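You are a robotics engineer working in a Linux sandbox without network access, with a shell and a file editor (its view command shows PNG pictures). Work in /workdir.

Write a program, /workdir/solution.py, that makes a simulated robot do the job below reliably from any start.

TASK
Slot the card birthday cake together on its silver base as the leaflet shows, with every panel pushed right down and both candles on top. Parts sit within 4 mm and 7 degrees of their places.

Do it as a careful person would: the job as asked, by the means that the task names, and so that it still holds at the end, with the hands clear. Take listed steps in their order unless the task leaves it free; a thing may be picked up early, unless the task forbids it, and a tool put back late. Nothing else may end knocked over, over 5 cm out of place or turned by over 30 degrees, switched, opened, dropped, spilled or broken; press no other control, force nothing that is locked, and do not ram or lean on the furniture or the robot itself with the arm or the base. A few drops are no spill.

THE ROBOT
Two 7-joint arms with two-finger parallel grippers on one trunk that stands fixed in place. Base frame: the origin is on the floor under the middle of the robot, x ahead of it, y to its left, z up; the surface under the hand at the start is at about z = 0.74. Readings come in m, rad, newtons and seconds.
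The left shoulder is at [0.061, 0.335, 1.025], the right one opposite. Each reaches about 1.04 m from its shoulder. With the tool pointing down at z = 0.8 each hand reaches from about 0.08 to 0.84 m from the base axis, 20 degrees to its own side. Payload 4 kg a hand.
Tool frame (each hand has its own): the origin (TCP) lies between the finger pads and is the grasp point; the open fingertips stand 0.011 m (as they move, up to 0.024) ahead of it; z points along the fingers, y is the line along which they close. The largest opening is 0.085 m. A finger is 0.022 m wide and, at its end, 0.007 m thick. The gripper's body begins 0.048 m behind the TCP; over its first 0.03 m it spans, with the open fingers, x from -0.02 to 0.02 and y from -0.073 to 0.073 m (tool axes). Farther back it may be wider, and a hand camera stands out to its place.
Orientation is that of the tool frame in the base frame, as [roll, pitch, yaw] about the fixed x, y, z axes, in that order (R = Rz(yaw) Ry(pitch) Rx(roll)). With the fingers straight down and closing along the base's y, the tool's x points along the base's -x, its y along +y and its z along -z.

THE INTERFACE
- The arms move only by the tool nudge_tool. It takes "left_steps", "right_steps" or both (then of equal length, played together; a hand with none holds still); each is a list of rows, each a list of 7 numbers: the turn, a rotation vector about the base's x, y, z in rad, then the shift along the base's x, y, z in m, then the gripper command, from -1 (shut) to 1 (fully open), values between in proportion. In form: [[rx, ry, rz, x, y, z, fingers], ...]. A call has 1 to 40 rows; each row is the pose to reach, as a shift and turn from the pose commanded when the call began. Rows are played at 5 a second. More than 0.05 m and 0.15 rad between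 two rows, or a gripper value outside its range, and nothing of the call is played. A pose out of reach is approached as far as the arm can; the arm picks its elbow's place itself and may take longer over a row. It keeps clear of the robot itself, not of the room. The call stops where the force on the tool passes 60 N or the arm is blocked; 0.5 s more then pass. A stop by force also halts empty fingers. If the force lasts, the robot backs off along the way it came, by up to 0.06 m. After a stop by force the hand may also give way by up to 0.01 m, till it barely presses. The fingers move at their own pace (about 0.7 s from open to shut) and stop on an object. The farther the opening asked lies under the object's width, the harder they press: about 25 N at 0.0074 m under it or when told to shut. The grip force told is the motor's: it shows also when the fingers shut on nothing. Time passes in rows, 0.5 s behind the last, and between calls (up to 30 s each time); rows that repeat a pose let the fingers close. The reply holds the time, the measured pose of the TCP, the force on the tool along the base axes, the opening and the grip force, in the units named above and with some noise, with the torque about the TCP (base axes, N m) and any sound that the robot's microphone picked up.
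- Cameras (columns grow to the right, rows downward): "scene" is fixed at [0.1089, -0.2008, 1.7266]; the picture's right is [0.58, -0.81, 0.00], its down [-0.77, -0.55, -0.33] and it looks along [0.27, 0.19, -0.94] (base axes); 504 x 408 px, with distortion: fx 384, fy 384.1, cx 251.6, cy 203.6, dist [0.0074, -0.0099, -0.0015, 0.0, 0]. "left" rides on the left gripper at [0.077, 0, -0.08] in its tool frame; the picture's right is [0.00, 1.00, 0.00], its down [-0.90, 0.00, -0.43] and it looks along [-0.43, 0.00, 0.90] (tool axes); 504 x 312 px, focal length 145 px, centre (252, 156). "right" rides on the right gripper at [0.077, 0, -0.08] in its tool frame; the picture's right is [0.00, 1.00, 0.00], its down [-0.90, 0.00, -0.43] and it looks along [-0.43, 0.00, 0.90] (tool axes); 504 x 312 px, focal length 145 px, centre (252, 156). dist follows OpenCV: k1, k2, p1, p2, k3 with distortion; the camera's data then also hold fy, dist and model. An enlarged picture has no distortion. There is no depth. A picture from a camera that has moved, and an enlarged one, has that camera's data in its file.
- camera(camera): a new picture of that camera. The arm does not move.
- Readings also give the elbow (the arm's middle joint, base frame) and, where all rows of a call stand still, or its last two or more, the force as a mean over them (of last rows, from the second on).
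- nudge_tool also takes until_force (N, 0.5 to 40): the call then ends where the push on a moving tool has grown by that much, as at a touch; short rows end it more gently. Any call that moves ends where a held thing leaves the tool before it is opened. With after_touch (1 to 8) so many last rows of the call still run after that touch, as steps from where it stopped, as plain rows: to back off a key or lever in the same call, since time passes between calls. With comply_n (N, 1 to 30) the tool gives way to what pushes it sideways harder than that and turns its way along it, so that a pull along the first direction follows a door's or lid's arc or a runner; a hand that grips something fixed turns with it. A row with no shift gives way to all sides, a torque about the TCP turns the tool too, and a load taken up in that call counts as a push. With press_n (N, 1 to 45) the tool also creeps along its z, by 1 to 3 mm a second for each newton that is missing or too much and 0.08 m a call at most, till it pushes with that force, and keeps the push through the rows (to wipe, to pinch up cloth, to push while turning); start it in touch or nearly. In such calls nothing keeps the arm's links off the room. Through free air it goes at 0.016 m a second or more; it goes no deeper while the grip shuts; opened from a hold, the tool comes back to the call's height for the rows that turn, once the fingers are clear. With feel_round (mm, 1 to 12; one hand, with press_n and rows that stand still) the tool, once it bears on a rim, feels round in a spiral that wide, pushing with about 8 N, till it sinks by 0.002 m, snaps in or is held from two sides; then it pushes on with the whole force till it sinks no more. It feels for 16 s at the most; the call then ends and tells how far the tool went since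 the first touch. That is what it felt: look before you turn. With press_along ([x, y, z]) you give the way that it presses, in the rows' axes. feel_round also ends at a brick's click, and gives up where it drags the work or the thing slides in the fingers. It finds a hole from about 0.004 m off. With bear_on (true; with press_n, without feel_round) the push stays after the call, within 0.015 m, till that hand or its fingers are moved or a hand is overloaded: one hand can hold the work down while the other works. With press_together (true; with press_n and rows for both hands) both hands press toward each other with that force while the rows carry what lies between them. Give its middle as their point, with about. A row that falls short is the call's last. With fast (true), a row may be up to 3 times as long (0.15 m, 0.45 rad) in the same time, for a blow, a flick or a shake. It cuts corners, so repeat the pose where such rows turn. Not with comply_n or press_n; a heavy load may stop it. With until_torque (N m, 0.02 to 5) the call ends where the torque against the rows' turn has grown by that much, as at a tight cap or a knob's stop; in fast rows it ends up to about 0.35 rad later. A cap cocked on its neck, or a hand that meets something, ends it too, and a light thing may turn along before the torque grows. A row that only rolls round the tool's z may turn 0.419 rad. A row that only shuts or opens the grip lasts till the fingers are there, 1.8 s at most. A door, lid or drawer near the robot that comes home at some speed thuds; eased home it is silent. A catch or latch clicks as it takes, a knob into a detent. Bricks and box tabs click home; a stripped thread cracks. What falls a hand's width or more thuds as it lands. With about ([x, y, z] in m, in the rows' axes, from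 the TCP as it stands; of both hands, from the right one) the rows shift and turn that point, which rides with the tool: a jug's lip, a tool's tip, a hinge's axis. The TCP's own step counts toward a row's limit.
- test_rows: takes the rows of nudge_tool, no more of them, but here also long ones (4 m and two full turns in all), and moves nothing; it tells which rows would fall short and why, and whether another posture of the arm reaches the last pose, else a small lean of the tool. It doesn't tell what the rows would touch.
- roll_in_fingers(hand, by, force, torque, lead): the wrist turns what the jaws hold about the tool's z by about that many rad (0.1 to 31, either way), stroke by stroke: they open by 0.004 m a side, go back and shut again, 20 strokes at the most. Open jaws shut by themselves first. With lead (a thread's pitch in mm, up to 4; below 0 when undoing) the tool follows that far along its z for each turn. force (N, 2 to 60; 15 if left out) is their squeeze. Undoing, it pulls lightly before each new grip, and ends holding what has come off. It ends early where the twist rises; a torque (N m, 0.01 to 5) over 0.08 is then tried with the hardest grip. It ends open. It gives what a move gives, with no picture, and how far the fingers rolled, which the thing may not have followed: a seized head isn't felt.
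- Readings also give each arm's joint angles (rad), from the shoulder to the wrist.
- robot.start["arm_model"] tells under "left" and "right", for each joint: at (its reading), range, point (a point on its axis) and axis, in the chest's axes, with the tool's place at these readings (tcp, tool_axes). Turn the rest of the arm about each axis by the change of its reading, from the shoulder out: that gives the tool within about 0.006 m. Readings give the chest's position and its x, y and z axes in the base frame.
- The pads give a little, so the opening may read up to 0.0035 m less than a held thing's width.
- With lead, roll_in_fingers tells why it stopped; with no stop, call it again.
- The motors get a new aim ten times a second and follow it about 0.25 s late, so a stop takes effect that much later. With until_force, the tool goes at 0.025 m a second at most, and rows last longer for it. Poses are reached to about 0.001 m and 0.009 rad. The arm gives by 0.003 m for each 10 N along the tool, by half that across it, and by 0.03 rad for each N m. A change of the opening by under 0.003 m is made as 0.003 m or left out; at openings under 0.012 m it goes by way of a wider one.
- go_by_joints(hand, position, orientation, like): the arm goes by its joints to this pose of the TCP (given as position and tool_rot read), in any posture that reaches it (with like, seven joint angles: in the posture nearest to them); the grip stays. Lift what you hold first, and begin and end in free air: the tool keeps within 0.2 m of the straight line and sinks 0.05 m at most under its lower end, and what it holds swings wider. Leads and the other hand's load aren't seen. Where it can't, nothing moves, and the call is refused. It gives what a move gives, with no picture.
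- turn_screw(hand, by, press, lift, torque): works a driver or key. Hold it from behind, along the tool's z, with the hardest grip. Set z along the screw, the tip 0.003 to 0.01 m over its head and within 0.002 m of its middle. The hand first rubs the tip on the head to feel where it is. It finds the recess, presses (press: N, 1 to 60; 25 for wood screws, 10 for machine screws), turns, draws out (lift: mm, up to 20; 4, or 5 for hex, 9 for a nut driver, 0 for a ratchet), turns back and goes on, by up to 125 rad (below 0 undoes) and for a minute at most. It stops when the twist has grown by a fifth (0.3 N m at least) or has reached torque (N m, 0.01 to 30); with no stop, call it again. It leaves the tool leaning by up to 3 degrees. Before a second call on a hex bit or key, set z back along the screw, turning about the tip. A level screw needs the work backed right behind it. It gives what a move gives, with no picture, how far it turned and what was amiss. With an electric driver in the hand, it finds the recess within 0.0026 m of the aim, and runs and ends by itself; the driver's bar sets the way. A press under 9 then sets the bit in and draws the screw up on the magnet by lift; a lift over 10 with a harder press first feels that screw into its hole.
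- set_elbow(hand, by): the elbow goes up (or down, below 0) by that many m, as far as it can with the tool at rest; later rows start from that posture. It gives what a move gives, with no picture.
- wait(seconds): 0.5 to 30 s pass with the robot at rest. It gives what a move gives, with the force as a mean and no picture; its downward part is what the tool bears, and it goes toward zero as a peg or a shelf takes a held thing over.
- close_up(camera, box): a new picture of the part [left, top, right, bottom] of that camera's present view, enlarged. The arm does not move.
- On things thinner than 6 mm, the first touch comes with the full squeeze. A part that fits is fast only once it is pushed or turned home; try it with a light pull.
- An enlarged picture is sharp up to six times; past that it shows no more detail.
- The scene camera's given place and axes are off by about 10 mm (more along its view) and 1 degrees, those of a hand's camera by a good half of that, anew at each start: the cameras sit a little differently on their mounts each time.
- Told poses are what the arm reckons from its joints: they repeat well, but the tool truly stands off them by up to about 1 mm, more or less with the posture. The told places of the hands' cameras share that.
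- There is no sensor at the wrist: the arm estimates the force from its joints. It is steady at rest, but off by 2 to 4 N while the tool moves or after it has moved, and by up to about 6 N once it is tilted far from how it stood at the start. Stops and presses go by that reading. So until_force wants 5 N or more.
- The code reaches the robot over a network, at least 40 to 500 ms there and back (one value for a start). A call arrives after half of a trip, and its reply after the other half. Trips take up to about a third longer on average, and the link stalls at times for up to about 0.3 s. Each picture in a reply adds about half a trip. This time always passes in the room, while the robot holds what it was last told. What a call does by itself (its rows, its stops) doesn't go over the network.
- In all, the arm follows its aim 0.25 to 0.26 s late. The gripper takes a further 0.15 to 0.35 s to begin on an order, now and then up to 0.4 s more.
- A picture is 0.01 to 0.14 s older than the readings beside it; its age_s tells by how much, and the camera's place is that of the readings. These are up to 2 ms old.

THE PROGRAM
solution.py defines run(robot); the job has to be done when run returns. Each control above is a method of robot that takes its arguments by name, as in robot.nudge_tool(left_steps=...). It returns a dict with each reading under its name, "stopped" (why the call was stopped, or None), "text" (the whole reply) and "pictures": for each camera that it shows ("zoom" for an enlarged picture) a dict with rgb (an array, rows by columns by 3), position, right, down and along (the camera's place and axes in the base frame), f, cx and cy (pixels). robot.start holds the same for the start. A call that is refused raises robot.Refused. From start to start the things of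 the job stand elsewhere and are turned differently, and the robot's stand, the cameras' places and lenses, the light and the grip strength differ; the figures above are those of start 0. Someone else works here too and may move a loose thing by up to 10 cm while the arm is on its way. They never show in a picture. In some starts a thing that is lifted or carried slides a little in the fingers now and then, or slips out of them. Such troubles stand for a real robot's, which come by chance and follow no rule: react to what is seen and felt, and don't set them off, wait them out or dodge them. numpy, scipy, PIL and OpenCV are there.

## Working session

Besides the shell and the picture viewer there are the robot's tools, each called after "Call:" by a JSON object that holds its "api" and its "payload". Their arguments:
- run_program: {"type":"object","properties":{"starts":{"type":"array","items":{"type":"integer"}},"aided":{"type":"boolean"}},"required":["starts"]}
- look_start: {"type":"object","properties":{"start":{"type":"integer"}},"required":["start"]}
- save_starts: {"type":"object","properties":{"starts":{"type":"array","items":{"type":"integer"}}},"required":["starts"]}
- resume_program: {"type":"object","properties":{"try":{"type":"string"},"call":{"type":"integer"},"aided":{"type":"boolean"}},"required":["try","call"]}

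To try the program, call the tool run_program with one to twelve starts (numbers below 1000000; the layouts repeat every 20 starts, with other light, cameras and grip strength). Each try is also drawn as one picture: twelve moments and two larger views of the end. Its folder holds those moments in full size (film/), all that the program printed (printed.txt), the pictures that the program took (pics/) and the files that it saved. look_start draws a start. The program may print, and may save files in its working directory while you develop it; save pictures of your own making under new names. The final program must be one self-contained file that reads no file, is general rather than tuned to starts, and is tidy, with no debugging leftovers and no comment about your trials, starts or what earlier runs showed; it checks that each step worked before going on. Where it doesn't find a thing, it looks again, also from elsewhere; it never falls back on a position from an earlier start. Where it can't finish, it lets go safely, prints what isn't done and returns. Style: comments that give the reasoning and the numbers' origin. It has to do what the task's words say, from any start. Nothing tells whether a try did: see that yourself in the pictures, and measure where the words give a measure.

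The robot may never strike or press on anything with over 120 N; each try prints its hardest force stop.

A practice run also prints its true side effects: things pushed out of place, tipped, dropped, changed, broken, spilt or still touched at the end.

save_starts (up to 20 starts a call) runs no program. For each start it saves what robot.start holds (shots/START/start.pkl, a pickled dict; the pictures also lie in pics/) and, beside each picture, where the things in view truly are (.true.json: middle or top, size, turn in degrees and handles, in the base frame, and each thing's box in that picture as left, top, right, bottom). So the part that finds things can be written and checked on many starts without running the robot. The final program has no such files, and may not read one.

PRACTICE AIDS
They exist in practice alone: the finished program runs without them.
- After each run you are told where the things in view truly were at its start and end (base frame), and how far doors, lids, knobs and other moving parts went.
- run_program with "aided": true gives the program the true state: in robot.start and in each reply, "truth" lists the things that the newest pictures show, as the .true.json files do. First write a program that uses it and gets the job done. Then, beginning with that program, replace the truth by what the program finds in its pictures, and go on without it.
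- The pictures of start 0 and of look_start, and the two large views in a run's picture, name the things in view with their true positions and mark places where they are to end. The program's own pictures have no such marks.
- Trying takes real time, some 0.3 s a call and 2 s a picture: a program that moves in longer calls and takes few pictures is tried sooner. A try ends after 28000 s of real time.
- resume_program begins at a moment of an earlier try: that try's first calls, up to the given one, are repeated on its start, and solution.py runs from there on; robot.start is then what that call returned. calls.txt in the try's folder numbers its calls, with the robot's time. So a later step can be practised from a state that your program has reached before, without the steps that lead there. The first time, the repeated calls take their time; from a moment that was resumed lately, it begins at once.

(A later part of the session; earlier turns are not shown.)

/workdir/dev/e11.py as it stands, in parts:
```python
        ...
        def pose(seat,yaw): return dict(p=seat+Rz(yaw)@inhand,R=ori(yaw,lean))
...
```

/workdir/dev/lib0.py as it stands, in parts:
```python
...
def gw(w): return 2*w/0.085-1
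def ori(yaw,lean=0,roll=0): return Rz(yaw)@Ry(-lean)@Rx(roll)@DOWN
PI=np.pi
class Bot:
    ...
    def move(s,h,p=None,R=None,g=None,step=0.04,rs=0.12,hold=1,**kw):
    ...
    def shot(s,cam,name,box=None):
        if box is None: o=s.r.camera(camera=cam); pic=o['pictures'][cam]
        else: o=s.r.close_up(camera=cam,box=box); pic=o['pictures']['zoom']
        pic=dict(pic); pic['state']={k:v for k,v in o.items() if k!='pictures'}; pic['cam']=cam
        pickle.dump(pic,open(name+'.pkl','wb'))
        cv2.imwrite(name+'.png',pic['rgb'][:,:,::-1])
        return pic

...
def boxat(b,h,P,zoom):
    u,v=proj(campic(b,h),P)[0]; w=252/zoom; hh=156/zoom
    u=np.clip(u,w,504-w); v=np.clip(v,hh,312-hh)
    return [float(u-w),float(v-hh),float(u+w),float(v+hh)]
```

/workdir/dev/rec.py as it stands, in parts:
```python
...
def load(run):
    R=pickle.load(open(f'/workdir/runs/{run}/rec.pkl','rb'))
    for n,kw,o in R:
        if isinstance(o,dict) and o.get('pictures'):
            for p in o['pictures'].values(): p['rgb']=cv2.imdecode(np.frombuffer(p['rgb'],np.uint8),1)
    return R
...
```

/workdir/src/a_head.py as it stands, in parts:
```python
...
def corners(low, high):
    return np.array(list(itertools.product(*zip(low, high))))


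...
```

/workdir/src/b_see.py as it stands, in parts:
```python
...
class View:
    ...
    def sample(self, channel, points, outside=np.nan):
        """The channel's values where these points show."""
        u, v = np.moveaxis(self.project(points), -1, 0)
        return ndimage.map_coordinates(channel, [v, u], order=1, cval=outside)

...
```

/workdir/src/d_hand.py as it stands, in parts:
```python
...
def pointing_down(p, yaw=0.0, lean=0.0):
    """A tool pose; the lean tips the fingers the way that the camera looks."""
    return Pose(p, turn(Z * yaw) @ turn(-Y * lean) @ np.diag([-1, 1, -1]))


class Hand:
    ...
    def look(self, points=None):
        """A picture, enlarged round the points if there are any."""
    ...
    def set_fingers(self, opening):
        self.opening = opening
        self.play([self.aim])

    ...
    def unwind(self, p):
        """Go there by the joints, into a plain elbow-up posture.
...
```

```bash
cd /workdir; cat src/e_job.py
```

```text
# ----------------------------------------------------------------------------------- the job
# Heights count from the base's top. The tallest things are the panels (0.088) and, at the very
# end, the candles on them (0.127).

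CARRY = 0.11              # a carried panel's lowest point
CARRY_CANDLE = 0.145
LOOK = 0.13               # the tool while it looks at a standing part
TRAVEL = 0.2              # the empty tool
OVERVIEW = 0.3
HOME = 1.5 * MM           # touch tells a height to 0.6 mm, the cameras to 0.9 mm


class Job:
    def __init__(self, robot):
        self.robot = robot
        self.hands = [Hand(robot, "left"), Hand(robot, "right")]    # the worker, the watcher
        self.base = None
        self.todo = leaflet()
        self.emptied = []         # where the parts that are on the cake were taken from

    @property
    def worker(self):
        return self.hands[0]

    @property
    def watcher(self):
        return self.hands[1]

    def over_base(self, x, y, z):
        return self.base.p + [x, y, z]

    def do(self):
        self.find_base()
        self.calibrate(self.worker)
        self.go_aside(self.worker)
        self.calibrate(self.watcher)
        while self.todo:
            self.add(self.todo[0])
            self.todo.pop(0)

    # ---- the base and the cameras

    def find_base(self):
        """Look for the base from beside the table's middle, then from nearer and farther."""
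        for x in (0.45, 0.35, 0.55):
            for hand in self.hands:
                hand.unwind([x, hand.side * 0.3, TABLE + 0.34])
            middle = [0.5, 0, TABLE + BOARD_THICKNESS + BASE_THICKNESS]
            scene = View(self.robot.camera(camera="scene")["pictures"]["scene"])
            spots = [spot_base(view, middle, 0.35) for view in [scene] + [h.look() for h in self.hands]]
            place, score = max(spots, key=lambda spot: spot[1])
            if score > DISC_SCORE:
                self.base = upright(place)
                return
        raise Trouble("the base is nowhere to be seen")

    def respot_base(self, hand):
        """Find the base anew in a whole picture: it is loose, and may have been moved."""
        place, score = spot_base(hand.look(), self.base.p, 0.15)
        if score > DISC_SCORE:
            self.base = Pose(place, self.base.R)

    def calibrate(self, hand):
        """Find how the hand's camera really sits, and the base with it.

        Three views half a turn apart in all swing the camera round the tool's axis, which
        shows where that axis is. A fourth, slanted one from aside fixes the heights.
        """
        for _ in range(3):
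            hand.move(pointing_down(self.over_base(0, 0, TRAVEL), hand.neutral))
            self.respot_base(hand)
            sightings = []
            for quarters in (1, 2, 3):
                hand.move(pointing_down(self.over_base(0, 0, 0.11), hand.side * quarters * QUARTER))
                seen, edges = empty_base_edges(hand.look(self.base(BASE_BOX * 1.1)), self.base)
                self.base = seen.at_height(self.base.p[2])
                sightings.append(edges)
            self.watch(hand)
            sightings.append(empty_base_edges(hand.look(self.base(BASE_BOX * 1.1)), self.base)[1])
            mount, base, misfit = fit_mount(sightings, self.base)
            # A view has 210 edge points; those of a good fit lie within about 0.15 mm.
            if min(len(edges.points) for edges in sightings) > 80 and np.mean(abs(misfit) < 0.5) > 0.85:
                hand.mount, self.base = mount, base
                return
        raise Trouble(f"the {hand.name} camera's views of the base do not agree")

    def go_aside(self, hand, ahead=0.0):
        """Go high over the hand's half of the board, well clear of the other hand."""
        if hand.aim.p[2] < self.base.p[2] + TRAVEL - 0.01:
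            hand.move(hand.rise_to(self.base.p[2] + TRAVEL))
        hand.unwind(self.over_base(ahead, hand.side * 0.29, OVERVIEW))

    def watch(self, hand):
        """Stand beside the base, looking across it with the fingers out of the picture."""
        post = pointing_down(self.over_base(0, hand.side * 0.21, 0.23), hand.inward, lean=0.7)
        if length(hand.aim.p - post.p) > 0.015:
            hand.move(hand.rise_to(self.base.p[2] + TRAVEL), post, opening=WIDE)

    def see_base(self, slots=()):
        """Measure the base with the worker's camera, which shares the errors of its arm."""
        hand = self.worker
        base = track_base(hand.look(self.base(BASE_BOX)), self.base, slots)
        if base is None:
            self.respot_base(hand)
            base = track_base(hand.look(self.base(BASE_BOX)), self.base, slots)
        if base is None:
            raise Trouble("the base is not in view")
        self.base = base

    # ---- finding and taking a part

    def find(self, part):
        """Where the part stands; the hand on whose side that is becomes the worker."""
        for ahead, swing in ((0, 0), (-0.06, 0.35), (0.04, -0.35)):
            for _ in self.hands:
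                hand = self.worker
                self.go_aside(hand, ahead)
                half = corners([-0.22, -hand.side * 0.1, 0], [0.2, hand.side * 0.45, 0])
                guesses = survey(hand.look(self.base.p + half), self.base, part)
                # An empty holder looks much like a small panel, so those come last.
                guesses.sort(key=lambda guess: any(length(guess.p - p) < 0.025 for p in self.emptied))
                for guess in guesses:
                    if hand.side * (guess.p[1] - self.base.p[1]) > -0.12:
                        pose = self.look_closely(part, guess, swing)
                        if pose:
                            return pose
                self.hands.reverse()
        raise Trouble("it was not found standing on the board")

    def look_closely(self, part, guess, swing):
        """Look at the part's face, about 35 degrees from above, from beyond it."""
        hand = self.worker
        yaw = nearest_yaw(guess.yaw + QUARTER, hand.neutral) + swing
        for lean in np.linspace(0.3, 0, 7):       # upright enough to be within reach
            spot = upright(guess.p, yaw)(-X * lean / 15)
            tool = pointing_down(spot, yaw, lean).at_height(self.base.p[2] + LOOK)
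            if hand.reach(tool) < WRIST_FAR:
                break
        travel = self.base.p[2] + TRAVEL
        hand.move(hand.rise_to(travel), tool.at_height(travel), tool, opening=WIDE)
        return match_standing(hand.look(guess(part.box(15 * MM))), part, guess)

    def grip_pose(self, part, pose):
        """The tool's pose to take the part that stands there."""
        hand = self.worker

        def tool(along, lean):
            tips = [along, 0, part.height - part.grip_depth]
            return pose * pointing_down(tips, lean=lean) * Pose(-Z * FINGERTIP)

        if hand.reach(tool(part.grip_along, 0)) > WRIST_NEAR:
            return tool(part.grip_along, 0)
        # Too near the shoulder: take it towards the end (45 mm out clears the crossing panel
        # at 30 mm) and lean the wrist away along the card.
        away = np.sign((pose.p - hand.shoulder) @ pose.R[:, 0])
        along = away * min(45 * MM, part.width / 2) if part.tiers else 0
        for lean in np.linspace(0, 0.35, 15):
            if hand.reach(tool(along, -away * lean)) > WRIST_NEAR:
                break
        return tool(along, -away * lean)

    def take(self, part, pose):
        """Grip the part by its faces and draw it straight up; False if the grip failed."""
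        hand = self.worker
        tool = self.grip_pose(part, pose)
        over = tool.at_height(self.base.p[2] + LOOK)
        hand.move(hand.rise_to(over.p[2]), over, tool.shifted(Z * 0.025), opening=APPROACH)
        if hand.push(tool, step=5 * MM) < 3 * MM:
            hand.set_fingers(SHUT)
            if CARD / 2 < hand.width < 2 * CARD:
                self.note_hold(pose)
                hand.move(hand.aim.shifted(Z * 0.02), step=0.01)
                return True
        self.let_go()
        return False

    def note_hold(self, pose):
        """Note where the part lies in the fingers. The pads hold it square and in their middle."""
        held = self.worker.pose.inverse() * pose
        self.worker.held = Pose(held.p * [1, 0, 1], turn(np.cross(held.R[:, 1], Y)) @ held.R)

    # ---- putting it in

    def holding_at(self, pose):
        """The tool's pose that brings the held part to this pose."""
        return pose * self.worker.held.inverse()

    def inspect(self, part):
        """Show the part's face to the watcher over the base: it may have slid in the fingers."""
        hand = self.worker
        for higher in (0, 0.015, 0.03):
            z = self.base.p[2] + (CARRY + part.tab if part.tiers else CARRY_CANDLE) + higher
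            hand.move(self.holding_at((hand.aim * hand.held).at_height(z)),
                      self.holding_at(upright(self.base.p, hand.neutral).at_height(z)))
            self.watch(self.watcher)
            guess = hand.pose * hand.held
            pose = match_held(self.watcher.look(guess(part.box(15 * MM))), part, guess)
            if pose:
                self.note_hold(pose)
                return

    def seat(self, part):
        """The part's place on the base, turned the way round that suits the wrist."""
        place = self.base * part.place
        return upright(place.p, nearest_yaw(place.yaw, self.worker.side * 2.5 * QUARTER))

    def slot_in(self, part):
        """Bring the part over its place and lower it in; returns how high it ended, if in."""
        hand = self.worker
        shown = hand.aim * hand.held
        if part.colour == "pink":
            # From high over the middle, along the slots, all the empty outer ones are in view.
            hand.move(self.holding_at(Pose(shown.p, self.seat(part).R)))
            slots = np.array([other.place.p[0] for other in self.todo if other.colour == "pink"])
            self.see_base(slots[slots != 0])
        else:
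            self.see_base()
        seat = self.seat(part)
        hand.move(self.holding_at(seat.at_height(shown.p[2])),
                  self.holding_at(seat.shifted(Z * (part.catch + 10 * MM))), step=0.03)
        self.see_base()
        return self.lower(self.seat(part), part.catch)

    def lower(self, seat, catch):
        """Feel the held part into its slot and lower it till it bears; returns how high that is.

        The slot takes it within about 0.4 mm across, and the aim is good to about 1 mm. So it
        taps, each time at the likeliest offset that has not yet been found blocked.
        """
        hand = self.worker
        offsets = np.linspace(-2.5, 2.5, 101) * MM
        chance = np.exp(-(offsets / MM) ** 2 / 2)
        for _ in range(10):
            line = seat.shifted(seat.R[:, 1] * offsets[chance.argmax()])
            hand.push(self.holding_at(line.shifted(Z * (catch + 3 * MM))), step=5 * MM)
            if hand.push(self.holding_at(line.shifted(Z * (catch - 4 * MM))), step=4 * MM) < 2 * MM:
                return hand.push(self.holding_at(line.shifted(-Z * 5 * MM)), step=5 * MM) - 5 * MM
            tapped = (seat.inverse() * hand.pose * hand.held).p[1]
            chance *= 1 - 0.9 * np.exp(-((offsets - tapped) / (0.35 * MM)) ** 2)
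        return np.inf

    def let_go(self):
        """Take the push off, open just enough, and draw the fingers straight up."""
        hand = self.worker
        hand.held = None
        hand.play([hand.pose])
        hand.set_fingers(max(RELEASE, hand.opening))
        hand.move(hand.aim.shifted(Z * 0.035), step=0.02)

    def press_down(self, part):
        """Push on the panel's top edge with the shut fingertips; returns how proud it stands."""
        hand = self.worker
        tips = pointing_down([part.grip_along, 0, part.height])
        tool = self.seat(part) * tips * Pose(-Z * FINGERTIP)
        hand.move(tool.shifted(Z * 0.035), opening=SHUT)
        proud = hand.push(tool.shifted(-Z * 6 * MM), step=5 * MM) - 6 * MM
        hand.move(tool.shifted(Z * 0.035))
        return proud

    def put_in(self, part):
        """Bring the held part home, and let go of it."""
        for _ in range(4):
            self.inspect(part)
            height = self.slot_in(part)
            if abs(height) < HOME:
                self.let_go()
                return
            if part.tiers and -3 * MM < height < 8 * MM:
                # It is in, but stands proud or slid since it was seen: its top edge tells.
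                self.let_go()
                if abs(self.press_down(part)) > 2.5 * MM:
                    raise Trouble("it does not sit right down")
                return
        raise Trouble("it would not go into its place")

    def add(self, part):
        """Put one part on the cake."""
        for _ in range(5):
            pose = self.find(part)
            self.watch(self.watcher)
            wanted = self.worker.side * (2.5 if part.tiers else 1.5) * QUARTER
            pose = upright(pose.p, nearest_yaw(pose.yaw, wanted))
            try:
                if self.take(part, pose):
                    self.put_in(part)
                    self.emptied.append(pose.p)
                    return
            except Slipped:
                pass
        raise Trouble("the fingers did not get a lasting hold of it")

    def finish(self):
        for hand in self.hands:
            self.go_aside(hand)


def run(robot):
    job = Job(robot)
    try:
        job.do()
        job.finish()
    except (Trouble, robot.Refused) as trouble:
        print(f"Stopped: {trouble}.")
    print("Not done: " + ", ".join(part.name for part in job.todo) if job.todo else "The cake is built.")
```

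```bash
cd /workdir; cat dev/wrap.py dev/summ.py dev/lib0.py; ls runs | tail -30; cat dev/e17.py
```

```text
# ======== dev wrapper ========
import pickle as _pk, traceback as _tb, time as _time, functools as _ft
_LOG=open('log.txt','w'); _REC=[]; _ST={'truth':[], 'clock':0,'last':None}
def _log(*a):
    print('%6.1f'%_ST['clock'],*a,file=_LOG,flush=True)
def _pack(o):
    o=dict(o)
    if o.get('pictures'):
        o['pictures']={k:{**p,'rgb':cv2.imencode('.png',p['rgb'])[1].tobytes()} for k,p in o['pictures'].items()}
    return o
class _Rec:
    def __init__(s,r):
        s._r=r; s.start=r.start; s.Refused=r.Refused; _REC.append(('start',{},_pack(r.start))); _ST['truth']=r.start.get('truth',[])
    def __getattr__(s,n):
        def f(**kw):
            try: o=getattr(s._r,n)(**kw)
            except s.Refused as e:
                _REC.append((n,kw,str(e))); _log('REFUSED',n,e); raise
            _REC.append((n,kw,_pack(o)))
            if 'truth' in o: _ST['truth']=o['truth']
            if 'clock' in o: _ST['clock']=o['clock']
            if 'left_position' in o: _ST['last']=o
            if o.get('stopped') and 'until_force' not in kw: _log('STOP #%d'%(len(_REC)-1),o['stopped'])
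            for l in o['text'].split('\n'):
                if 'out of reach' in l or 'sound' in l.lower() or 'thud' in l: _log('TEXT #%d'%(len(_REC)-1),l[:200])
            return o
        return f
def _r(v,k=1): return np.round(np.array(v)*1e3,k).tolist()
def _terr(name,c):
    T=[t for t in _ST['truth'] if name in t['name']]
    if not T: return ''
    t=min(T,key=lambda t:length(t['centre']-c)); return 'err %s tyaw %s ttilt %s'%(_r(c-t['centre']),t['yaw'],t['tilt'])
def _after(owner,name,say):
    f=owner[name] if isinstance(owner,dict) else getattr(owner,name)
    @_ft.wraps(f)
    def g(*a,**k):
        t=_time.process_time(); r=f(*a,**k)
        try: _log('#%d'%(len(_REC)-1),name,say(r,*a,**k),'(%.1fs)'%(_time.process_time()-t) if _time.process_time()-t>1 else '')
        except Exception as e: _log(name,'logfail',repr(e))
        return r
    if isinstance(owner,dict): owner[name]=g
    else: setattr(owner,name,g)
def _mid(part,pose): return pose(Z*(part.height-part.tab)/2)
_G=globals()
_after(_G,'fit_mount',lambda r,s,b:'mount %s base %s yaw %.4f good %.2f n %s %s'%(_r(r[0].p),_r(r[1].p),r[1].yaw,np.mean(abs(r[2])<.5),[len(e.points) for e in s],_terr('slotted',r[1].p-Z*.006)))
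_after(_G,'track_base',lambda r,v,b,s:r and 'moved %s yaw %.2f %s'%(_r((r.p-b.p)[:2],2),np.degrees(r.yaw),_terr('slotted',r.p-Z*.006)))
_after(_G,'survey',lambda r,v,b,p:'%s %s'%(p.name,[(_r(q.p[:2]-b.p[:2],0),round(np.degrees(q.yaw))) for q in r]))
_after(_G,'match_standing',lambda r,v,p,g:r and 'from guess %s yaw %.1f %s'%(_r(r.p-g.p),np.degrees(r.yaw),_terr(p.name[:9],_mid(p,r))))
_after(_G,'match_held',lambda r,v,p,g:r and 'from guess %s tilt %.1f %s'%(_r(_mid(p,r)-_mid(p,g)),np.degrees(turn_between(g.R,r.R)@g.R[:,1]),_terr(p.name[:9],_mid(p,r))))
_after(Hand,'push',lambda r,h,t,step=0,**k:'short %.1f lat %s F %s %s'%(r*1e3,_r((t.inverse()*h.pose).p[:2],2),_ST['last'][h.name+'_ft_force'],'stop' if _REC[-1][2]['stopped'] else ''))
for _n in ('lower','press_down','add'):
    if hasattr(Job,_n): _after(Job,_n,lambda r,j,*a,**k:'%s %s'%(getattr(a[0],'name',''),_r(r) if isinstance(r,float) else r))
_after(Hand,'unwind',lambda r,h,p:'%s off %s q %s'%(h.name,_r(h.pose.p-p),_ST['last'][h.name+'_joint angles']))
_init=Trouble.__init__
def _tinit(s,*a): _log('TROUBLE #%d'%(len(_REC)-1),*a); _init(s,*a)
Trouble.__init__=_tinit
_run=run
def run(robot):
    try: _run(_Rec(robot))
    finally:
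        _pk.dump(_REC,open('rec.pkl','wb')); _LOG.flush()
"""Summary of dev runs: python dev/summ.py 014"""
import sys,glob,re,pickle,numpy as np
for d in sorted(glob.glob(f'/workdir/runs/{sys.argv[1]}_start*'),key=lambda d:int(d.split('start')[1])):
    L=open(d+'/log.txt').read().split('\n'); R=pickle.load(open(d+'/rec.pkl','rb'))
    O=[o for n,k,o in R if isinstance(o,dict) and 'left_elbow' in o]
    By=[float(re.search(r'base \[([-\d.]+), ([-\d.]+)',l).group(2))/1e3 for l in L if 'fit_mount' in l]
    taps=[];n=0
    for l in L:
        if ' push ' in l: n+=1
        if 'track_base' in l: n=0
        if ' lower ' in l: taps.append('%d:%s'%(n//2,l.split('lower')[1].split()[0]))
    print('==',d.split('/')[-1],'t=%d'%O[-1]['clock'],open(d+'/printed.txt').read().strip()[-150:].replace('\n',' | '))
    print('   taps',' '.join(taps),'| relbow-By %.2f q4max %.2f'%(min(o['right_elbow'][1] for o in O[3:])-(By or [0])[0],max(max(o['left_joint angles'][3],o['right_joint angles'][3]) for o in O)))
    for l in L:
        m=re.search(r'match_held from guess \[(.*?)\] tilt (\S+)',l)
        big=m and (max(abs(float(v)) for v in m.group(1).split(','))>2 or abs(float(m.group(2)))>1)
        e=re.search(r'err \[(.*?)\]',l); bad=e and max(abs(float(v)) for v in e.group(1).split(','))>2
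        if big or bad or re.search('TROUBLE|STOP|TEXT|REFUSED|press_down|logfail|(match_\\w+|track_base) None',l): print('  ',l[:170])
import numpy as np, cv2, pickle, json
from scipy.spatial.transform import Rotation as Rot

def rpy(r): return Rot.from_euler('xyz', r).as_matrix()
DOWN = rpy([np.pi,0,np.pi])
def Rz(a): return Rot.from_rotvec([0,0,a]).as_matrix()
def Ry(a): return Rot.from_rotvec([0,a,0]).as_matrix()
def Rx(a): return Rot.from_rotvec([a,0,0]).as_matrix()
def gw(w): return 2*w/0.085-1
def ori(yaw,lean=0,roll=0): return Rz(yaw)@Ry(-lean)@Rx(roll)@DOWN
PI=np.pi
class Bot:
    def __init__(s, robot):
        s.r=robot; s.last=robot.start
        s.p={h:np.array(robot.start[h+'_position'],float) for h in('left','right')}
        s.R={h:rpy(robot.start[h+'_tool_rot']) for h in('left','right')}
        s.g={h:(1. if robot.start[h+'_width']>0.08 else -1 if robot.start[h+'_grasp_force']>10 else gw(robot.start[h+'_width'])) for h in ('left','right')}
        s.n=0; s.v=True
    def move(s,h,p=None,R=None,g=None,step=0.04,rs=0.12,hold=1,**kw):
        p=s.p[h] if p is None else np.array(p,float); R=s.R[h] if R is None else R
        g=s.g[h] if g is None else g
        d=p-s.p[h]; w=Rot.from_matrix(R@s.R[h].T).as_rotvec()
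        n=int(max(1,np.ceil(np.linalg.norm(d)/step),np.ceil(np.linalg.norm(w)/rs)))
        rows=[[*(w*k/n),*(d*k/n),g] for k in range(1,n+1)]
        rows+=[rows[-1]]*hold
        rows=[[float(v) for v in r] for r in rows]
        o=s.r.nudge_tool(**{h+'_steps':rows},**kw)
        s.p[h]=p; s.R[h]=R; s.g[h]=g; s.last=o
        short=[l for l in o['text'].split('\n') if 'out of reach' in l]
        if o['stopped'] or short:
            print('STOP',o['stopped'],short); s.p[h]=np.array(o[h+'_position']); s.R[h]=rpy(o[h+'_tool_rot'])
        if s.v: print(h,'->',np.round(p,4),o[h+'_position'],o[h+'_tool_rot'],o[h+'_ft_force'],o[h+'_width'],o['clock'])
        return o
    def state(s): return {k:v for k,v in s.last.items() if k!='pictures'}
    def shot(s,cam,name,box=None):
        if box is None: o=s.r.camera(camera=cam); pic=o['pictures'][cam]
        else: o=s.r.close_up(camera=cam,box=box); pic=o['pictures']['zoom']
        pic=dict(pic); pic['state']={k:v for k,v in o.items() if k!='pictures'}; pic['cam']=cam
        pickle.dump(pic,open(name+'.pkl','wb'))
        cv2.imwrite(name+'.png',pic['rgb'][:,:,::-1])
        return pic

def proj(pic,P):
    d=np.atleast_2d(P)-pic['position']
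    z=d@pic['along']
    return np.c_[pic['cx']+pic['f']*(d@pic['right'])/z, pic['cy']+pic['f']*(d@pic['down'])/z]
def campic(b,h):
    p=np.array(b.last[h+'_position']);R=rpy(b.last[h+'_tool_rot'])
    return dict(position=p+R@[0.077,0,-0.08],right=R@[0,1,0],down=R@[-0.9025,0,-0.4307],along=R@[-0.4307,0,0.9025],f=144.6,cx=252,cy=156)
def boxat(b,h,P,zoom):
    u,v=proj(campic(b,h),P)[0]; w=252/zoom; hh=156/zoom
    u=np.clip(u,w,504-w); v=np.clip(v,hh,312-hh)
    return [float(u-w),float(v-hh),float(u+w),float(v+hh)]
013_start12
013_start5
013_start7
014_start11
014_start2
014_start24
014_start25
014_start27
014_start28
014_start30
014_start34
015_start11
015_start2
015_start24
015_start30
016_start11
016_start2
016_start24
016_start28
016_start30
016_start41
016_start42
016_start43
017_start41
018_start41
019_start1
020_start1
021_start1
022_start1
023_start1
def run(robot):
    b=Bot(robot); b.v=False
    def tr(n): 
        t=[t for t in b.last['truth'] if t['name'].startswith(n)]
        return t[0] if t else None
    def card():
        t=tr('tall pink'); s=tr('slotted')
        return (t['centre'],t['yaw'],t['tilt'],t['foot_top_z'],s and s['centre'][1]) if t else None
    f=open('log.txt','w')
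    def say(tag):
        o=b.last; print(tag,o['left_position'][1:],np.round(o['left_ft_force'],1).tolist()[1:],card(),file=f,flush=True)
    def mv(p=None,**k): return b.move('left',p,**k)
    H=.097; w=.022
    for lean0,beta,sl in ((.11,PI/2,1),(.11,0,1),(0,0,.5),(.11,0,.5),(.11,PI/4,1),(.11,PI/2,1)):
        c=np.array(tr('tall pink')['centre']); B=np.array(tr('slotted')['centre'])
        rim=B[1]+.085; z0=[.75]
        def tool(r,z,s=0,lean=lean0,beta=beta):
            R=Rz(beta-PI/2)@Rx(-lean)@ori(PI)
            corner=np.array([-.011,-w/2,.0235-s])
            off=np.array([.011*np.sin(beta),0,0])*0
            return np.array([c[0],rim+r,z0[0]+z])-R@corner+off,R
        r0=c[1]+H/2-rim+.004
        p,R=tool(r0,.012)
        print('---',lean0,beta,sl,'corner check',(R@[-.011,-w/2,0]).round(3),file=f)
        mv(p+[0,0,.04],R=R,g=gw(w)); mv(p)
        o=mv(tool(r0,-.008)[0],step=.002,until_force=5); say('touch')
        z0[0]+=o['left_position'][2]-tool(r0,0)[0][2]
        path=[tool(r,-.0004) for r in np.linspace(r0,H-.002,6)]
        for z in (.002,.005,.009,.014,.02,.027,.035,.043,.051,.058,.064):
            t=np.arcsin(z/H); delta=.002+np.interp(z,[0,.009,.02,.064],np.array([0,.007,.011,.013])*sl)
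            path.append(tool(.002*np.sin(t)+H*np.cos(t)-delta,z,np.interp(z,[.051,.064],[0,.003])))
        rows=[[*map(float,Rot.from_matrix(R@b.R['left'].T).as_rotvec()),*map(float,p-b.p['left']),gw(w)] for p,R in path]
        b.last=robot.nudge_tool(left_steps=rows); b.p['left'],b.R['left']=path[-1]; say('raised')
        mv(tool(H-.01,.02)[0]); mv(tool(H+.01,.02)[0]); say('back')
```

```bash
cd /workdir; cat > dev/e18.py <<'EOF'
def run(robot):
    b=Bot(robot); b.v=False
    P=np.array([0.47,0.12,1.0])
    b.move('right',[0.47,-0.27,1.05],R=ori(-PI))
    b.move('right',[0.47,-0.2,1.02],R=ori(-1.5*PI))
    b.move('right',[0.47,-0.03,0.945],R=ori(-1.5*PI,1.45))
    for tag,yaw in (('a',PI),('b',1.5*PI)):
        for w in (0,.006,.014):
            b.move('left',P,R=ori(yaw),g=gw(w),hold=5)
            pic=b.shot('right','%s%d'%(tag,w*1000),boxat(b,'right',P+[0,0,.025],3.2))
            print(tag,w,b.last['left_width'],pic['position'])
EOF
cat dev/lib0.py dev/e18.py > solution.py; sed -n 1,12p dev/rect.py
```

```text
import sys; sys.path.insert(0,'dev')
from lib0 import *
from scipy.optimize import least_squares
from scipy import ndimage as ni
def load(run,n,st=None):
    pic=pickle.load(open(f'runs/{run}/{n}.pkl','rb'))
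    if 'state' not in pic: pic['state']=pickle.load(open(f'runs/{run}/{n[:2]}_st.pkl','rb'))
    return pic
def rectify(pic,p,R,xs,zs,y=0):
    X,Z=np.meshgrid(xs,zs)
    P=p+np.stack([X,X*0+y,Z],-1).reshape(-1,3)@R.T
    uv=proj(pic,P).reshape(*X.shape,2).astype(np.float32)-0.5
```

Call:
{"api": "run_program", "payload": {"starts": [1], "aided": true}}

```text
start 1: the program ran to its end; ended at 26 s after 15 calls; force stops 0; side effects: none; picture: runs/024_start1/film.png
truly, at the start (base frame, m): low pink card panel middle [0.328, 0.305, 0.771], turned -90.0 degrees; medium pink card panel middle [0.497, 0.305, 0.785], turned -90.0 degrees; tall pink card panel middle [0.553, 0.305, 0.798], turned -90.0 degrees; medium pink card panel middle [0.441, 0.305, 0.785], turned -90.0 degrees; low pink card panel middle [0.384, 0.305, 0.771], turned -90.0 degrees; low cream card panel middle [0.384, -0.275, 0.767], turned -90.0 degrees; medium cream card panel middle [0.44, -0.275, 0.781], turned -90.0 degrees; tall cream card panel middle [0.552, -0.275, 0.794], turned -90.0 degrees; medium cream card panel middle [0.496, -0.275, 0.781], turned -90.0 degrees; low cream card panel middle [0.328, -0.275, 0.767], turned -90.0 degrees; card candle middle [0.325, 0.055, 0.777], turned -90.0 degrees; card candle middle [0.325, -0.025, 0.777], turned -90.0 degrees; slotted silver base middle [0.465, 0.015, 0.756], turned -90.0 degrees; blue project board middle [0.44, 0.015, 0.751], turned -90.0 degrees; birthday cake leaflet middle [0.76, 0.061, 0.873], turned -88.0 degrees
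truly, at the end (base frame, m): low pink card panel middle [0.328, 0.305, 0.771], turned -90.0 degrees; medium pink card panel middle [0.497, 0.305, 0.785], turned -90.0 degrees; tall pink card panel middle [0.553, 0.305, 0.798], turned -90.0 degrees; medium pink card panel middle [0.441, 0.305, 0.785], turned -90.0 degrees; low pink card panel middle [0.384, 0.305, 0.771], turned -90.0 degrees; low cream card panel middle [0.384, -0.275, 0.767], turned -90.0 degrees; medium cream card panel middle [0.44, -0.275, 0.781], turned -90.0 degrees; tall cream card panel middle [0.552, -0.275, 0.794], turned -90.0 degrees; medium cream card panel middle [0.496, -0.275, 0.781], turned -90.0 degrees; low cream card panel middle [0.328, -0.275, 0.767], turned -90.0 degrees; card candle middle [0.325, 0.055, 0.777], turned -90.0 degrees; card candle middle [0.325, -0.025, 0.777], turned -90.0 degrees; slotted silver base middle [0.465, 0.015, 0.756], turned -90.0 degrees; blue project board middle [0.44, 0.015, 0.751], turned -90.0 degrees; birthday cake leaflet middle [0.76, 0.061, 0.873], turned -88.0 degrees
STOP None ['right hand out of reach, approached as far as the arm can: row 11 (row 11: joint 6, 7 at its end (1 is at the shoulder); short by 0.002 m and 0.07 rad)']
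STOP None ['right hand out of reach, approached as far as the arm can: row 1 (row 1: joint 6, 7 at its end (1 is at the shoulder); short by 0.007 m and 0.087 rad)']
STOP stopped in row 5 (right hand): the arm was blocked (forearm on something outside); the commanded pose is now the measured one []
a 0 0.0 [ 0.456  -0.2809  1.0573]
a 0.006 0.0061 [ 0.456  -0.2809  1.0573]
a 0.014 0.0141 [ 0.456  -0.2809  1.0573]
b 0 0.0 [ 0.456  -0.2808  1.0573]
b 0.006 0.0061 [ 0.456  -0.2808  1.0573]
b 0.014 0.0141 [ 0.456  -0.2808  1.0573]
```

```bash
cd /workdir; cat > dev/e18.py <<'EOF'
def run(robot):
    job=Job(robot); L,R=job.hands
    L.unwind([.47,.3,1.1]); R.unwind([.47,-.3,1.1])
    P=np.array([0.47,0.07,0.93])
    R.move(pointing_down([.47,-.1,1.0],R.inward,0.7))
    R.move(pointing_down([.47,-.04,.9],R.inward,0.9))
    import pickle
    out={}
    for tag,yaw in (('a',2),('b',3)):
        for w in (0,.006,.014):
            L.move(pointing_down(P,yaw*QUARTER),opening=w); L.set_fingers(w)
            v=R.look(P+corners([-.07,-.0,-.03],[.07,0,.07]))
            ax=Y if tag=='b' else X
            us=np.arange(-70,70,.2)*MM; zs=np.arange(80,-35,-.2)*MM
            pts=L.pose.p+us[None,:,None]*X+zs[:,None,None]*Z
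            im=np.stack([v.sample(v.rgb[...,c],pts,0) for c in range(3)],-1)
            out[tag,w]=im; print(tag,w,L.width,v.camera.p-L.pose.p)
    pickle.dump(out,open('out.pkl','wb'))
EOF
cat src/*.py dev/e18.py > solution.py
```

```text
(no output)
```

Call:
{"api": "run_program", "payload": {"starts": [1], "aided": true}}

```text
start 1: the program ran to its end; ended at 38 s after 22 calls; force stops 0; side effects: none; picture: runs/025_start1/film.png
truly, at the start (base frame, m): low pink card panel middle [0.328, 0.305, 0.771], turned -90.0 degrees; medium pink card panel middle [0.497, 0.305, 0.785], turned -90.0 degrees; tall pink card panel middle [0.553, 0.305, 0.798], turned -90.0 degrees; medium pink card panel middle [0.441, 0.305, 0.785], turned -90.0 degrees; low pink card panel middle [0.384, 0.305, 0.771], turned -90.0 degrees; low cream card panel middle [0.384, -0.275, 0.767], turned -90.0 degrees; medium cream card panel middle [0.44, -0.275, 0.781], turned -90.0 degrees; tall cream card panel middle [0.552, -0.275, 0.794], turned -90.0 degrees; medium cream card panel middle [0.496, -0.275, 0.781], turned -90.0 degrees; low cream card panel middle [0.328, -0.275, 0.767], turned -90.0 degrees; card candle middle [0.325, 0.055, 0.777], turned -90.0 degrees; card candle middle [0.325, -0.025, 0.777], turned -90.0 degrees; slotted silver base middle [0.465, 0.015, 0.756], turned -90.0 degrees; blue project board middle [0.44, 0.015, 0.751], turned -90.0 degrees; birthday cake leaflet middle [0.76, 0.061, 0.873], turned -88.0 degrees
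truly, at the end (base frame, m): low pink card panel middle [0.328, 0.305, 0.771], turned -90.0 degrees; medium pink card panel middle [0.497, 0.305, 0.785], turned -90.0 degrees; tall pink card panel middle [0.553, 0.305, 0.798], turned -90.0 degrees; medium pink card panel middle [0.441, 0.305, 0.785], turned -90.0 degrees; low pink card panel middle [0.384, 0.305, 0.771], turned -90.0 degrees; low cream card panel middle [0.384, -0.275, 0.767], turned -90.0 degrees; medium cream card panel middle [0.44, -0.275, 0.781], turned -90.0 degrees; tall cream card panel middle [0.552, -0.275, 0.794], turned -90.0 degrees; medium cream card panel middle [0.496, -0.275, 0.781], turned -90.0 degrees; low cream card panel middle [0.328, -0.275, 0.767], turned -90.0 degrees; card candle middle [0.325, 0.055, 0.777], turned -90.0 degrees; card candle middle [0.325, -0.025, 0.777], turned -90.0 degrees; slotted silver base middle [0.465, 0.015, 0.756], turned -90.0 degrees; blue project board middle [0.44, 0.015, 0.751], turned -90.0 degrees; birthday cake leaflet middle [0.76, 0.061, 0.873], turned -88.0 degrees
a 0 0.0 [ 0.0003 -0.2192 -0.0395]
a 0.006 0.0061 [-0.0012 -0.2195 -0.0396]
a 0.014 0.0141 [-0.0004 -0.2188 -0.0398]
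b 0 0.0 [-0.0005 -0.2197 -0.0394]
b 0.006 0.0061 [ 0.     -0.2191 -0.0392]
b 0.014 0.0141 [-0.0005 -0.2199 -0.0395]
```

```bash
cd /workdir; cat > dev/t9.py <<'EOF'
import pickle,cv2,numpy as np,sys
o=pickle.load(open('runs/025_start1/out.pkl','rb'))
def g(im):
    im=np.ascontiguousarray((255*(im/255)**.6).astype(np.uint8))
    for u in range(-70,70,10):
        cv2.line(im,((u+70)*5,0),((u+70)*5,574),(255,255,0),1); cv2.putText(im,str(u),((u+70)*5+2,570),0,.4,(255,0,0))
    for h in range(-10,105,10):
        y=int((80-(h-24))*5); cv2.line(im,(0,y),(700,y),(255,255,0),1); cv2.putText(im,str(h),(2,y-2),0,.4,(255,0,0))
    return im
im=np.vstack([np.hstack([g(o['a',0]),g(o['b',0])]),np.hstack([g(o['b',.006]),g(o['b',.014])])])
cv2.imwrite('view/grip.png',im[:,:,::-1])
EOF
python dev/t9.py
```

```text
(no output)
```

View /workdir/view/grip.png

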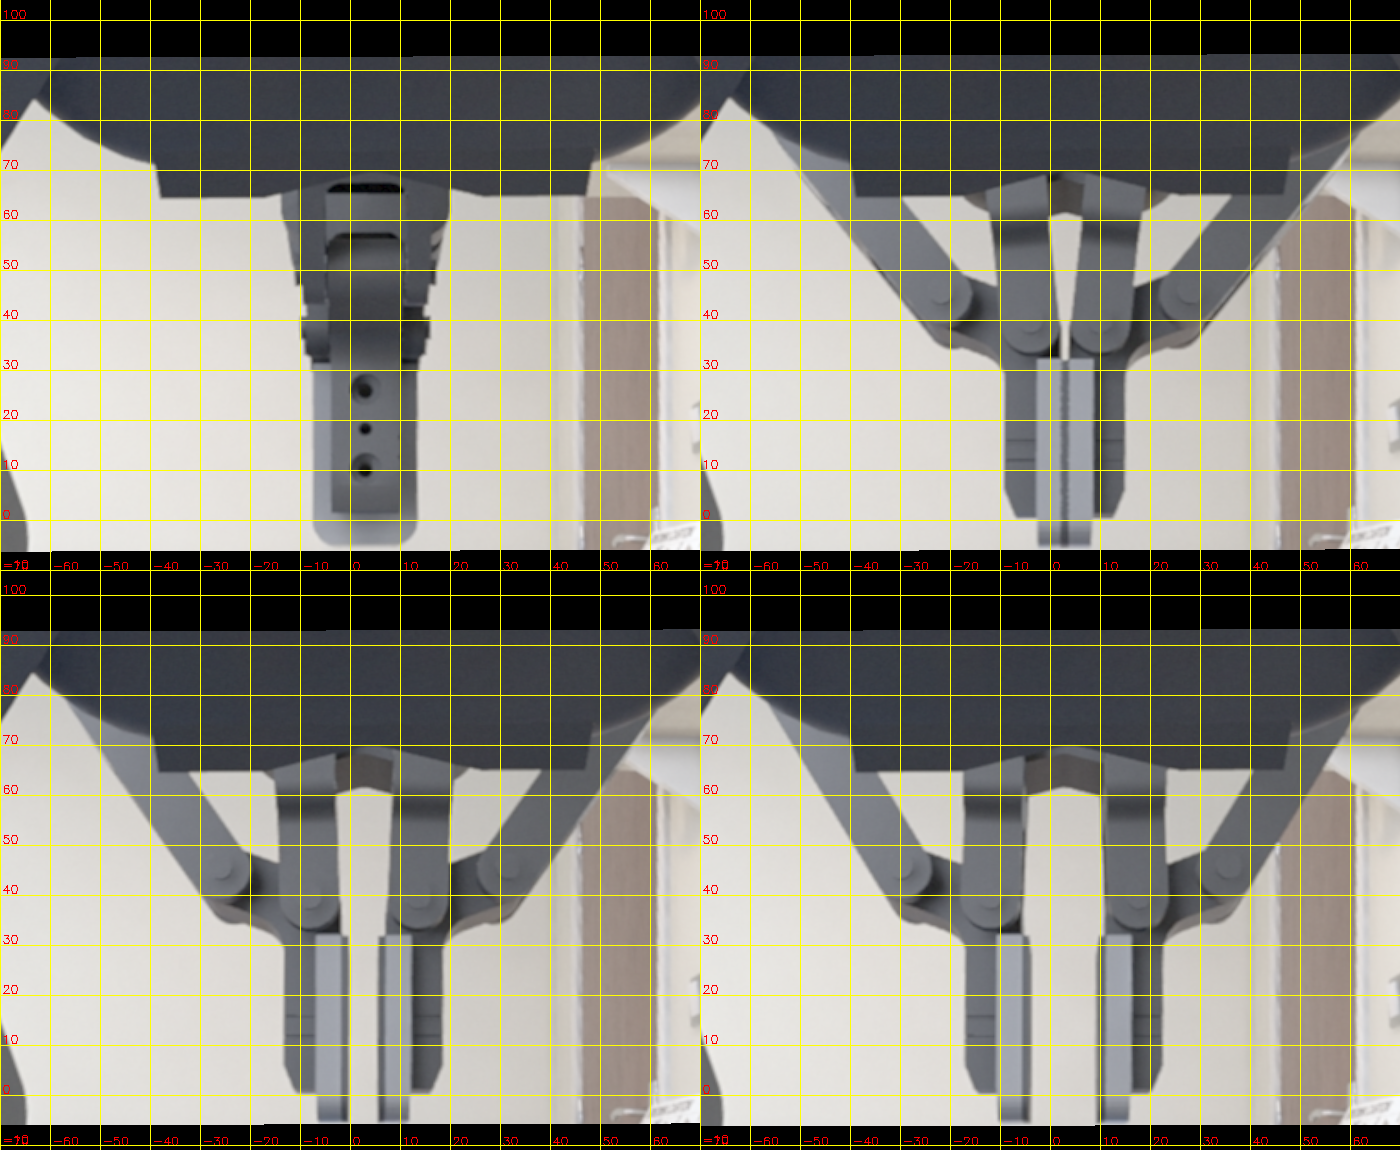

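```bash
cd /workdir; cat dev/e10.py; for d in runs/016_*; do echo == $d; cut -c1-200 $d/log.txt | head -40; done 2>/dev/null | head -150
```

```text
def run(robot):
    b=Bot(robot); b.v=False
    def show(t,o): print(t,o['right_position'],o['right_elbow'],o['right_joint angles'],o['left_elbow'],o['left_joint angles'],[l for l in o['text'].split('\n') if not l.startswith(('left_','right_','chest','clock'))])
    show('start',robot.start)
    b.shot('scene','s0')
    for by in (0.1,0.1,0.2):
        o=robot.set_elbow(hand='right',by=by); show('elbow',o)
    b.shot('scene','s1')
    b.p['right']=np.array(o['right_position'])
    o=b.move('right',[0.278,-0.34,0.80]); show('down',o)
    o=b.move('right',[0.278,-0.34,0.93]); show('up',o)
    o=b.move('right',[0.43,-0.09,0.93],ori(0)); show('base',o)
    o=b.move('right',[0.278,-0.34,0.93],ori(-PI/2)); show('back',o)
    o=b.move('right',[0.278,-0.34,0.83]); show('down',o)
== runs/016_start11
6.5 over [0.0, -0.0, -99.0] 1 0.022 0.2 None
8.0 down [0.0, -1.0, -39.0] 1 0.022 0.1 None
9.7 shut [-0.0, -1.0, -39.0] 0 0.0023 23.5 None
11.3 lift [1.0, -0.0, -39.0] 0 0.0023 23.8 None
12.8 up [1.0, -1.0, -38.0] 0 0.0023 23.8 None
15.2 out [-1.0, -0.0, -39.0] 0 0.0023 23.4 None
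17.7 back [0.0, 0.0, -39.0] 0 0.0023 23.6 None
19.2 low [0.0, -1.0, -39.0] 0 0.0023 23.5 None
21.1 put [-1.0, 0.0, -39.0] 0 0.0023 23.8 None
22.5 open [2.0, 0.0, -40.0] 3 0.0127 0.0 None
23.8 down [3.0, -0.0, -39.0] 3 0.0127 0.0 None
25.2 shut [-0.0, -0.0, -39.0] 0 0.0023 23.8 None
26.9 lift [0.0, -0.0, -39.0] 0 0.0023 23.7 None
28.4 up [0.0, 0.0, -39.0] 0 0.0023 23.7 None
31.2 out [-1.0, 0.0, -38.0] 0 0.0023 23.3 None
34.6 back [0.0, 0.0, -39.0] 0 0.0023 23.7 None
36.0 low [0.0, -0.0, -39.0] 0 0.0023 23.1 None
37.9 put [-0.0, -0.0, -39.0] 0 0.0023 23.6 None
39.7 open [3.0, -0.0, -40.0] 3 0.0127 0.0 None
40.9 down [2.0, -0.0, -39.0] 3 0.0127 0.0 None
42.4 shut [-1.0, -0.0, -39.0] 0 0.0023 23.3 None
44.0 lift [-0.0, -1.0, -39.0] 0 0.0023 23.6 None
46.2 up [-0.0, -1.0, -38.0] 0 0.0023 23.5 None
50.1 out [-1.0, -0.0, -39.0] 0 0.0023 22.9 None
53.4 back [0.0, -1.0, -39.0] 0 0.0023 23.2 None
54.9 low [-0.0, 0.0, -44.0] 0 0.0023 23.4 None
56.5 put [-0.0, -0.0, -44.0] 0 0.0023 23.7 None
58.5 open [3.0, -0.0, -45.0] 3 0.0127 0.1 None
59.8 down [2.0, -0.0, -39.0] 3 0.0127 0.1 None
61.2 shut [0.0, -0.0, -39.0] 0 0.0023 23.4 None
62.9 lift [0.0, -1.0, -38.0] 0 0.0023 23.3 None
64.4 up [1.0, -0.0, -39.0] 0 0.0023 23.4 None
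67.2 out [0.0, -1.0, -39.0] 1 0.0023 23.7 None
70.7 back [1.0, -0.0, -39.0] 1 0.0023 23.5 None
72.2 low [0.0, -1.0, -39.0] 1 0.0023 23.3 None
74.0 put [0.0, -1.0, -38.0] 1 0.0023 23.5 None
75.5 open [-3.0, -1.0, -39.0] 4 0.0127 0.1 None
76.8 down [-3.0, -1.0, -39.0] 4 0.0127 0.1 None
78.2 shut [0.0, -1.0, -39.0] 1 0.0023 23.9 None
79.9 lift [-0.0, -1.0, -39.0] 1 0.0023 23.0 None
== runs/016_start2
6.5 over [0.0, 0.0, -99.0] 1 0.022 0.0 None
7.9 down [0.0, 0.0, -38.0] 1 0.022 0.2 None
9.5 shut [-0.0, 0.0, -40.0] 0 0.0024 26.0 None
11.1 lift [1.0, 1.0, -39.0] 0 0.0024 26.2 None
12.4 up [-0.0, 1.0, -39.0] 0 0.0024 26.4 None
15.0 out [1.0, 1.0, -39.0] 0 0.0024 26.6 None
17.4 back [1.0, 1.0, -39.0] 0 0.0024 26.3 None
18.7 low [1.0, 1.0, -39.0] 0 0.0024 26.1 None
20.5 put [0.0, 0.0, -39.0] 0 0.0024 26.5 None
22.2 open [3.0, 1.0, -40.0] 3 0.0128 0.0 None
23.4 down [3.0, 1.0, -38.0] 3 0.0128 0.1 None
24.7 shut [0.0, 1.0, -39.0] 0 0.0024 26.5 None
26.3 lift [-0.0, 0.0, -39.0] 0 0.0024 26.4 None
27.7 up [1.0, 0.0, -38.0] 0 0.0024 25.8 None
30.2 out [0.0, 1.0, -38.0] 0 0.0024 26.7 None
33.2 back [0.0, 1.0, -42.0] 0 0.0024 26.1 None
34.5 low [0.0, 1.0, -42.0] 0 0.0024 26.4 None
36.1 put [1.0, 1.0, -43.0] 0 0.0024 26.1 None
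38.0 open [3.0, 1.0, -43.0] 3 0.0128 0.0 None
39.2 down [3.0, 1.0, -38.0] 3 0.0128 0.0 None
40.8 shut [1.0, 1.0, -39.0] 0 0.0024 26.4 None
42.4 lift [1.0, 1.0, -38.0] 0 0.0024 26.1 None
43.7 up [0.0, 0.0, -38.0] 0 0.0024 26.2 None
46.1 out [0.0, 0.0, -38.0] 0 0.0024 26.2 None
49.1 back [0.0, 1.0, -38.0] 0 0.0024 25.9 None
50.5 low [0.0, 1.0, -38.0] 0 0.0024 26.2 None
52.3 put [1.0, 1.0, -38.0] 0 0.0024 26.8 None
53.6 open [3.0, 1.0, -39.0] 3 0.0128 0.0 None
54.8 down [3.0, 1.0, -39.0] 3 0.0128 0.0 None
56.2 shut [1.0, 1.0, -39.0] 0 0.0024 26.6 None
57.8 lift [0.0, 1.0, -39.0] 0 0.0024 26.2 None
59.3 up [-0.0, 1.0, -39.0] 0 0.0024 26.4 None
61.7 out [0.0, 1.0, -38.0] 0 0.0024 26.2 None
64.7 back [0.0, 1.0, -39.0] 0 0.0024 26.4 None
66.0 low [0.0, 1.0, -39.0] 0 0.0024 26.3 None
67.8 put [0.0, 0.0, -39.0] 0 0.0024 26.4 None
69.2 open [3.0, 0.0, -40.0] 3 0.0128 0.0 None
70.4 down [3.0, 0.0, -39.0] 3 0.0128 0.0 None
71.8 shut [0.0, 0.0, -39.0] 0 0.0024 26.9 None
73.4 lift [0.0, 1.0, -38.0] 0 0.0024 26.4 None
== runs/016_start24
5.4 over [-0.0, 1.0, -99.0] 1 0.0216 0.0 None
6.6 down [-0.0, 0.0, -39.0] 1 0.0216 0.1 None
8.0 shut [0.0, -0.0, -39.0] 0 0.0024 38.0 None
9.3 lift [-0.0, -0.0, -38.0] 0 0.0024 37.9 None
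10.5 up [1.0, 0.0, -43.0] 0 0.0024 38.5 None
12.8 out [0.0, -1.0, -42.0] 0 0.0024 38.4 None
15.2 back [1.0, -0.0, -42.0] 0 0.0024 38.3 None
16.4 low [0.0, -0.0, -42.0] 0 0.0024 38.3 None
17.8 put [0.0, 0.0, -42.0] 0 0.0024 38.1 None
19.0 open [3.0, 0.0, -43.0] 3 0.0127 0.0 None
19.9 down [3.0, 0.0, -39.0] 3 0.0127 0.2 None
21.1 shut [0.0, 0.0, -39.0] 0 0.0024 37.8 None
22.5 lift [0.0, -0.0, -38.0] 0 0.0024 38.1 None
24.4 up [-0.0, 0.0, -38.0] 0 0.0024 37.8 None
27.3 out [0.0, -1.0, -38.0] 0 0.0024 37.6 None
30.1 back [0.0, 0.0, -38.0] 0 0.0024 38.4 None
31.2 low [0.0, 1.0, -38.0] 0 0.0024 38.4 None
32.8 put [0.0, 0.0, -38.0] 0 0.0024 38.0 None
34.0 open [3.0, 0.0, -39.0] 3 0.0127 0.0 None
34.9 down [3.0, 0.0, -39.0] 3 0.0127 0.0 None
36.3 shut [0.0, 0.0, -39.0] 0 0.0024 38.1 None
37.7 lift [0.0, 0.0, -38.0] 0 0.0024 38.1 None
39.0 up [0.0, 0.0, -39.0] 0 0.0024 37.7 None
41.2 out [0.0, -1.0, -38.0] 0 0.0024 38.2 None
43.9 back [0.0, 0.0, -39.0] 0 0.0024 38.3 None
45.1 low [1.0, -0.0, -39.0] 0 0.0024 38.0 None
46.7 put [0.0, 0.0, -39.0] 0 0.0024 38.1 None
48.3 open [3.0, 0.0, -40.0] 3 0.0127 0.1 None
49.3 down [3.0, 0.0, -39.0] 3 0.0127 0.0 None
50.7 shut [0.0, 0.0, -39.0] 0 0.0024 38.0 None
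52.0 lift [0.0, 0.0, -38.0] 0 0.0024 37.7 None
53.4 up [-0.0, -1.0, -39.0] 0 0.0024 38.6 None
55.7 out [0.0, -0.0, -39.0] 0 0.0024 38.0 None
58.4 back [-0.0, -0.0, -38.0] 0 0.0024 38.0 None
59.6 low [0.0, 0.0, -38.0] 0 0.0024 38.6 None
61.2 put [0.0, 0.0, -38.0] 0 0.0024 37.6 None
62.3 open [-3.0, 0.0, -39.0] 3 0.0127 0.0 None
63.3 down [-3.0, 0.0, -39.0] 3 0.0127 0.1 None
64.5 shut [0.0, 0.0, -39.0] 0 0.0024 37.9 None
65.8 lift [0.0, -0.0, -38.0] 0 0.0024 38.5 None
== runs/016_start28
5.5 over [1.0, -0.0, -99.0] 1 0.0223 0.1 None
6.8 down [-0.0, -0.0, -39.0] 1 0.0223 0.0 None
8.3 shut [-1.0, -0.0, -39.0] 0 0.0025 28.0 None
9.8 lift [0.0, 0.0, -38.0] 0 0.0025 28.5 None
11.1 up [-0.0, 0.0, -38.0] 0 0.0025 28.8 None
13.4 out [0.0, 0.0, -38.0] 0 0.0025 28.4 None
15.7 back [0.0, 0.0, -38.0] 0 0.0025 28.3 None
16.9 low [0.0, 1.0, -38.0] 0 0.0025 28.1 None
18.6 put [0.0, 0.0, -38.0] 0 0.0025 28.5 None
19.9 open [-3.0, 0.0, -39.0] 3 0.0127 0.0 None
21.0 down [-3.0, 0.0, -39.0] 3 0.0127 0.1 None
22.5 shut [0.0, 0.0, -39.0] 0 0.0025 28.2 None
24.0 lift [-0.0, 0.0, -39.0] 0 0.0025 28.3 None
25.3 up [-1.0, 0.0, -39.0] 0 0.0025 28.1 None
28.0 out [0.0, -0.0, -39.0] 0 0.0025 28.2 None
30.9 back [-0.0, 0.0, -39.0] 0 0.0025 28.5 None
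32.2 low [0.0, -0.0, -39.0] 0 0.0025 28.5 None
33.9 put [-0.0, 0.0, -39.0] 0 0.0025 28.1 None
35.1 open [3.0, 0.0, -39.0] 3 0.0127 0.1 None
36.2 down [3.0, 0.0, -39.0] 3 0.0127 0.1 None
37.5 shut [-0.0, 0.0, -39.0] 0 0.0025 28.3 None
39.0 lift [-0.0, 1.0, -39.0] 0 0.0025 28.2 None
40.3 up [0.0, 1.0, -39.0] 0 0.0025 28.3 None
42.9 out [-0.0, 0.0, -39.0] 0 0.0025 28.0 None
45.8 back [1.0, -0.0, -39.0] 0 0.0025 27.9 None
47.0 low [0.0, -0.0, -38.0] 0 0.0025 27.9 None
```

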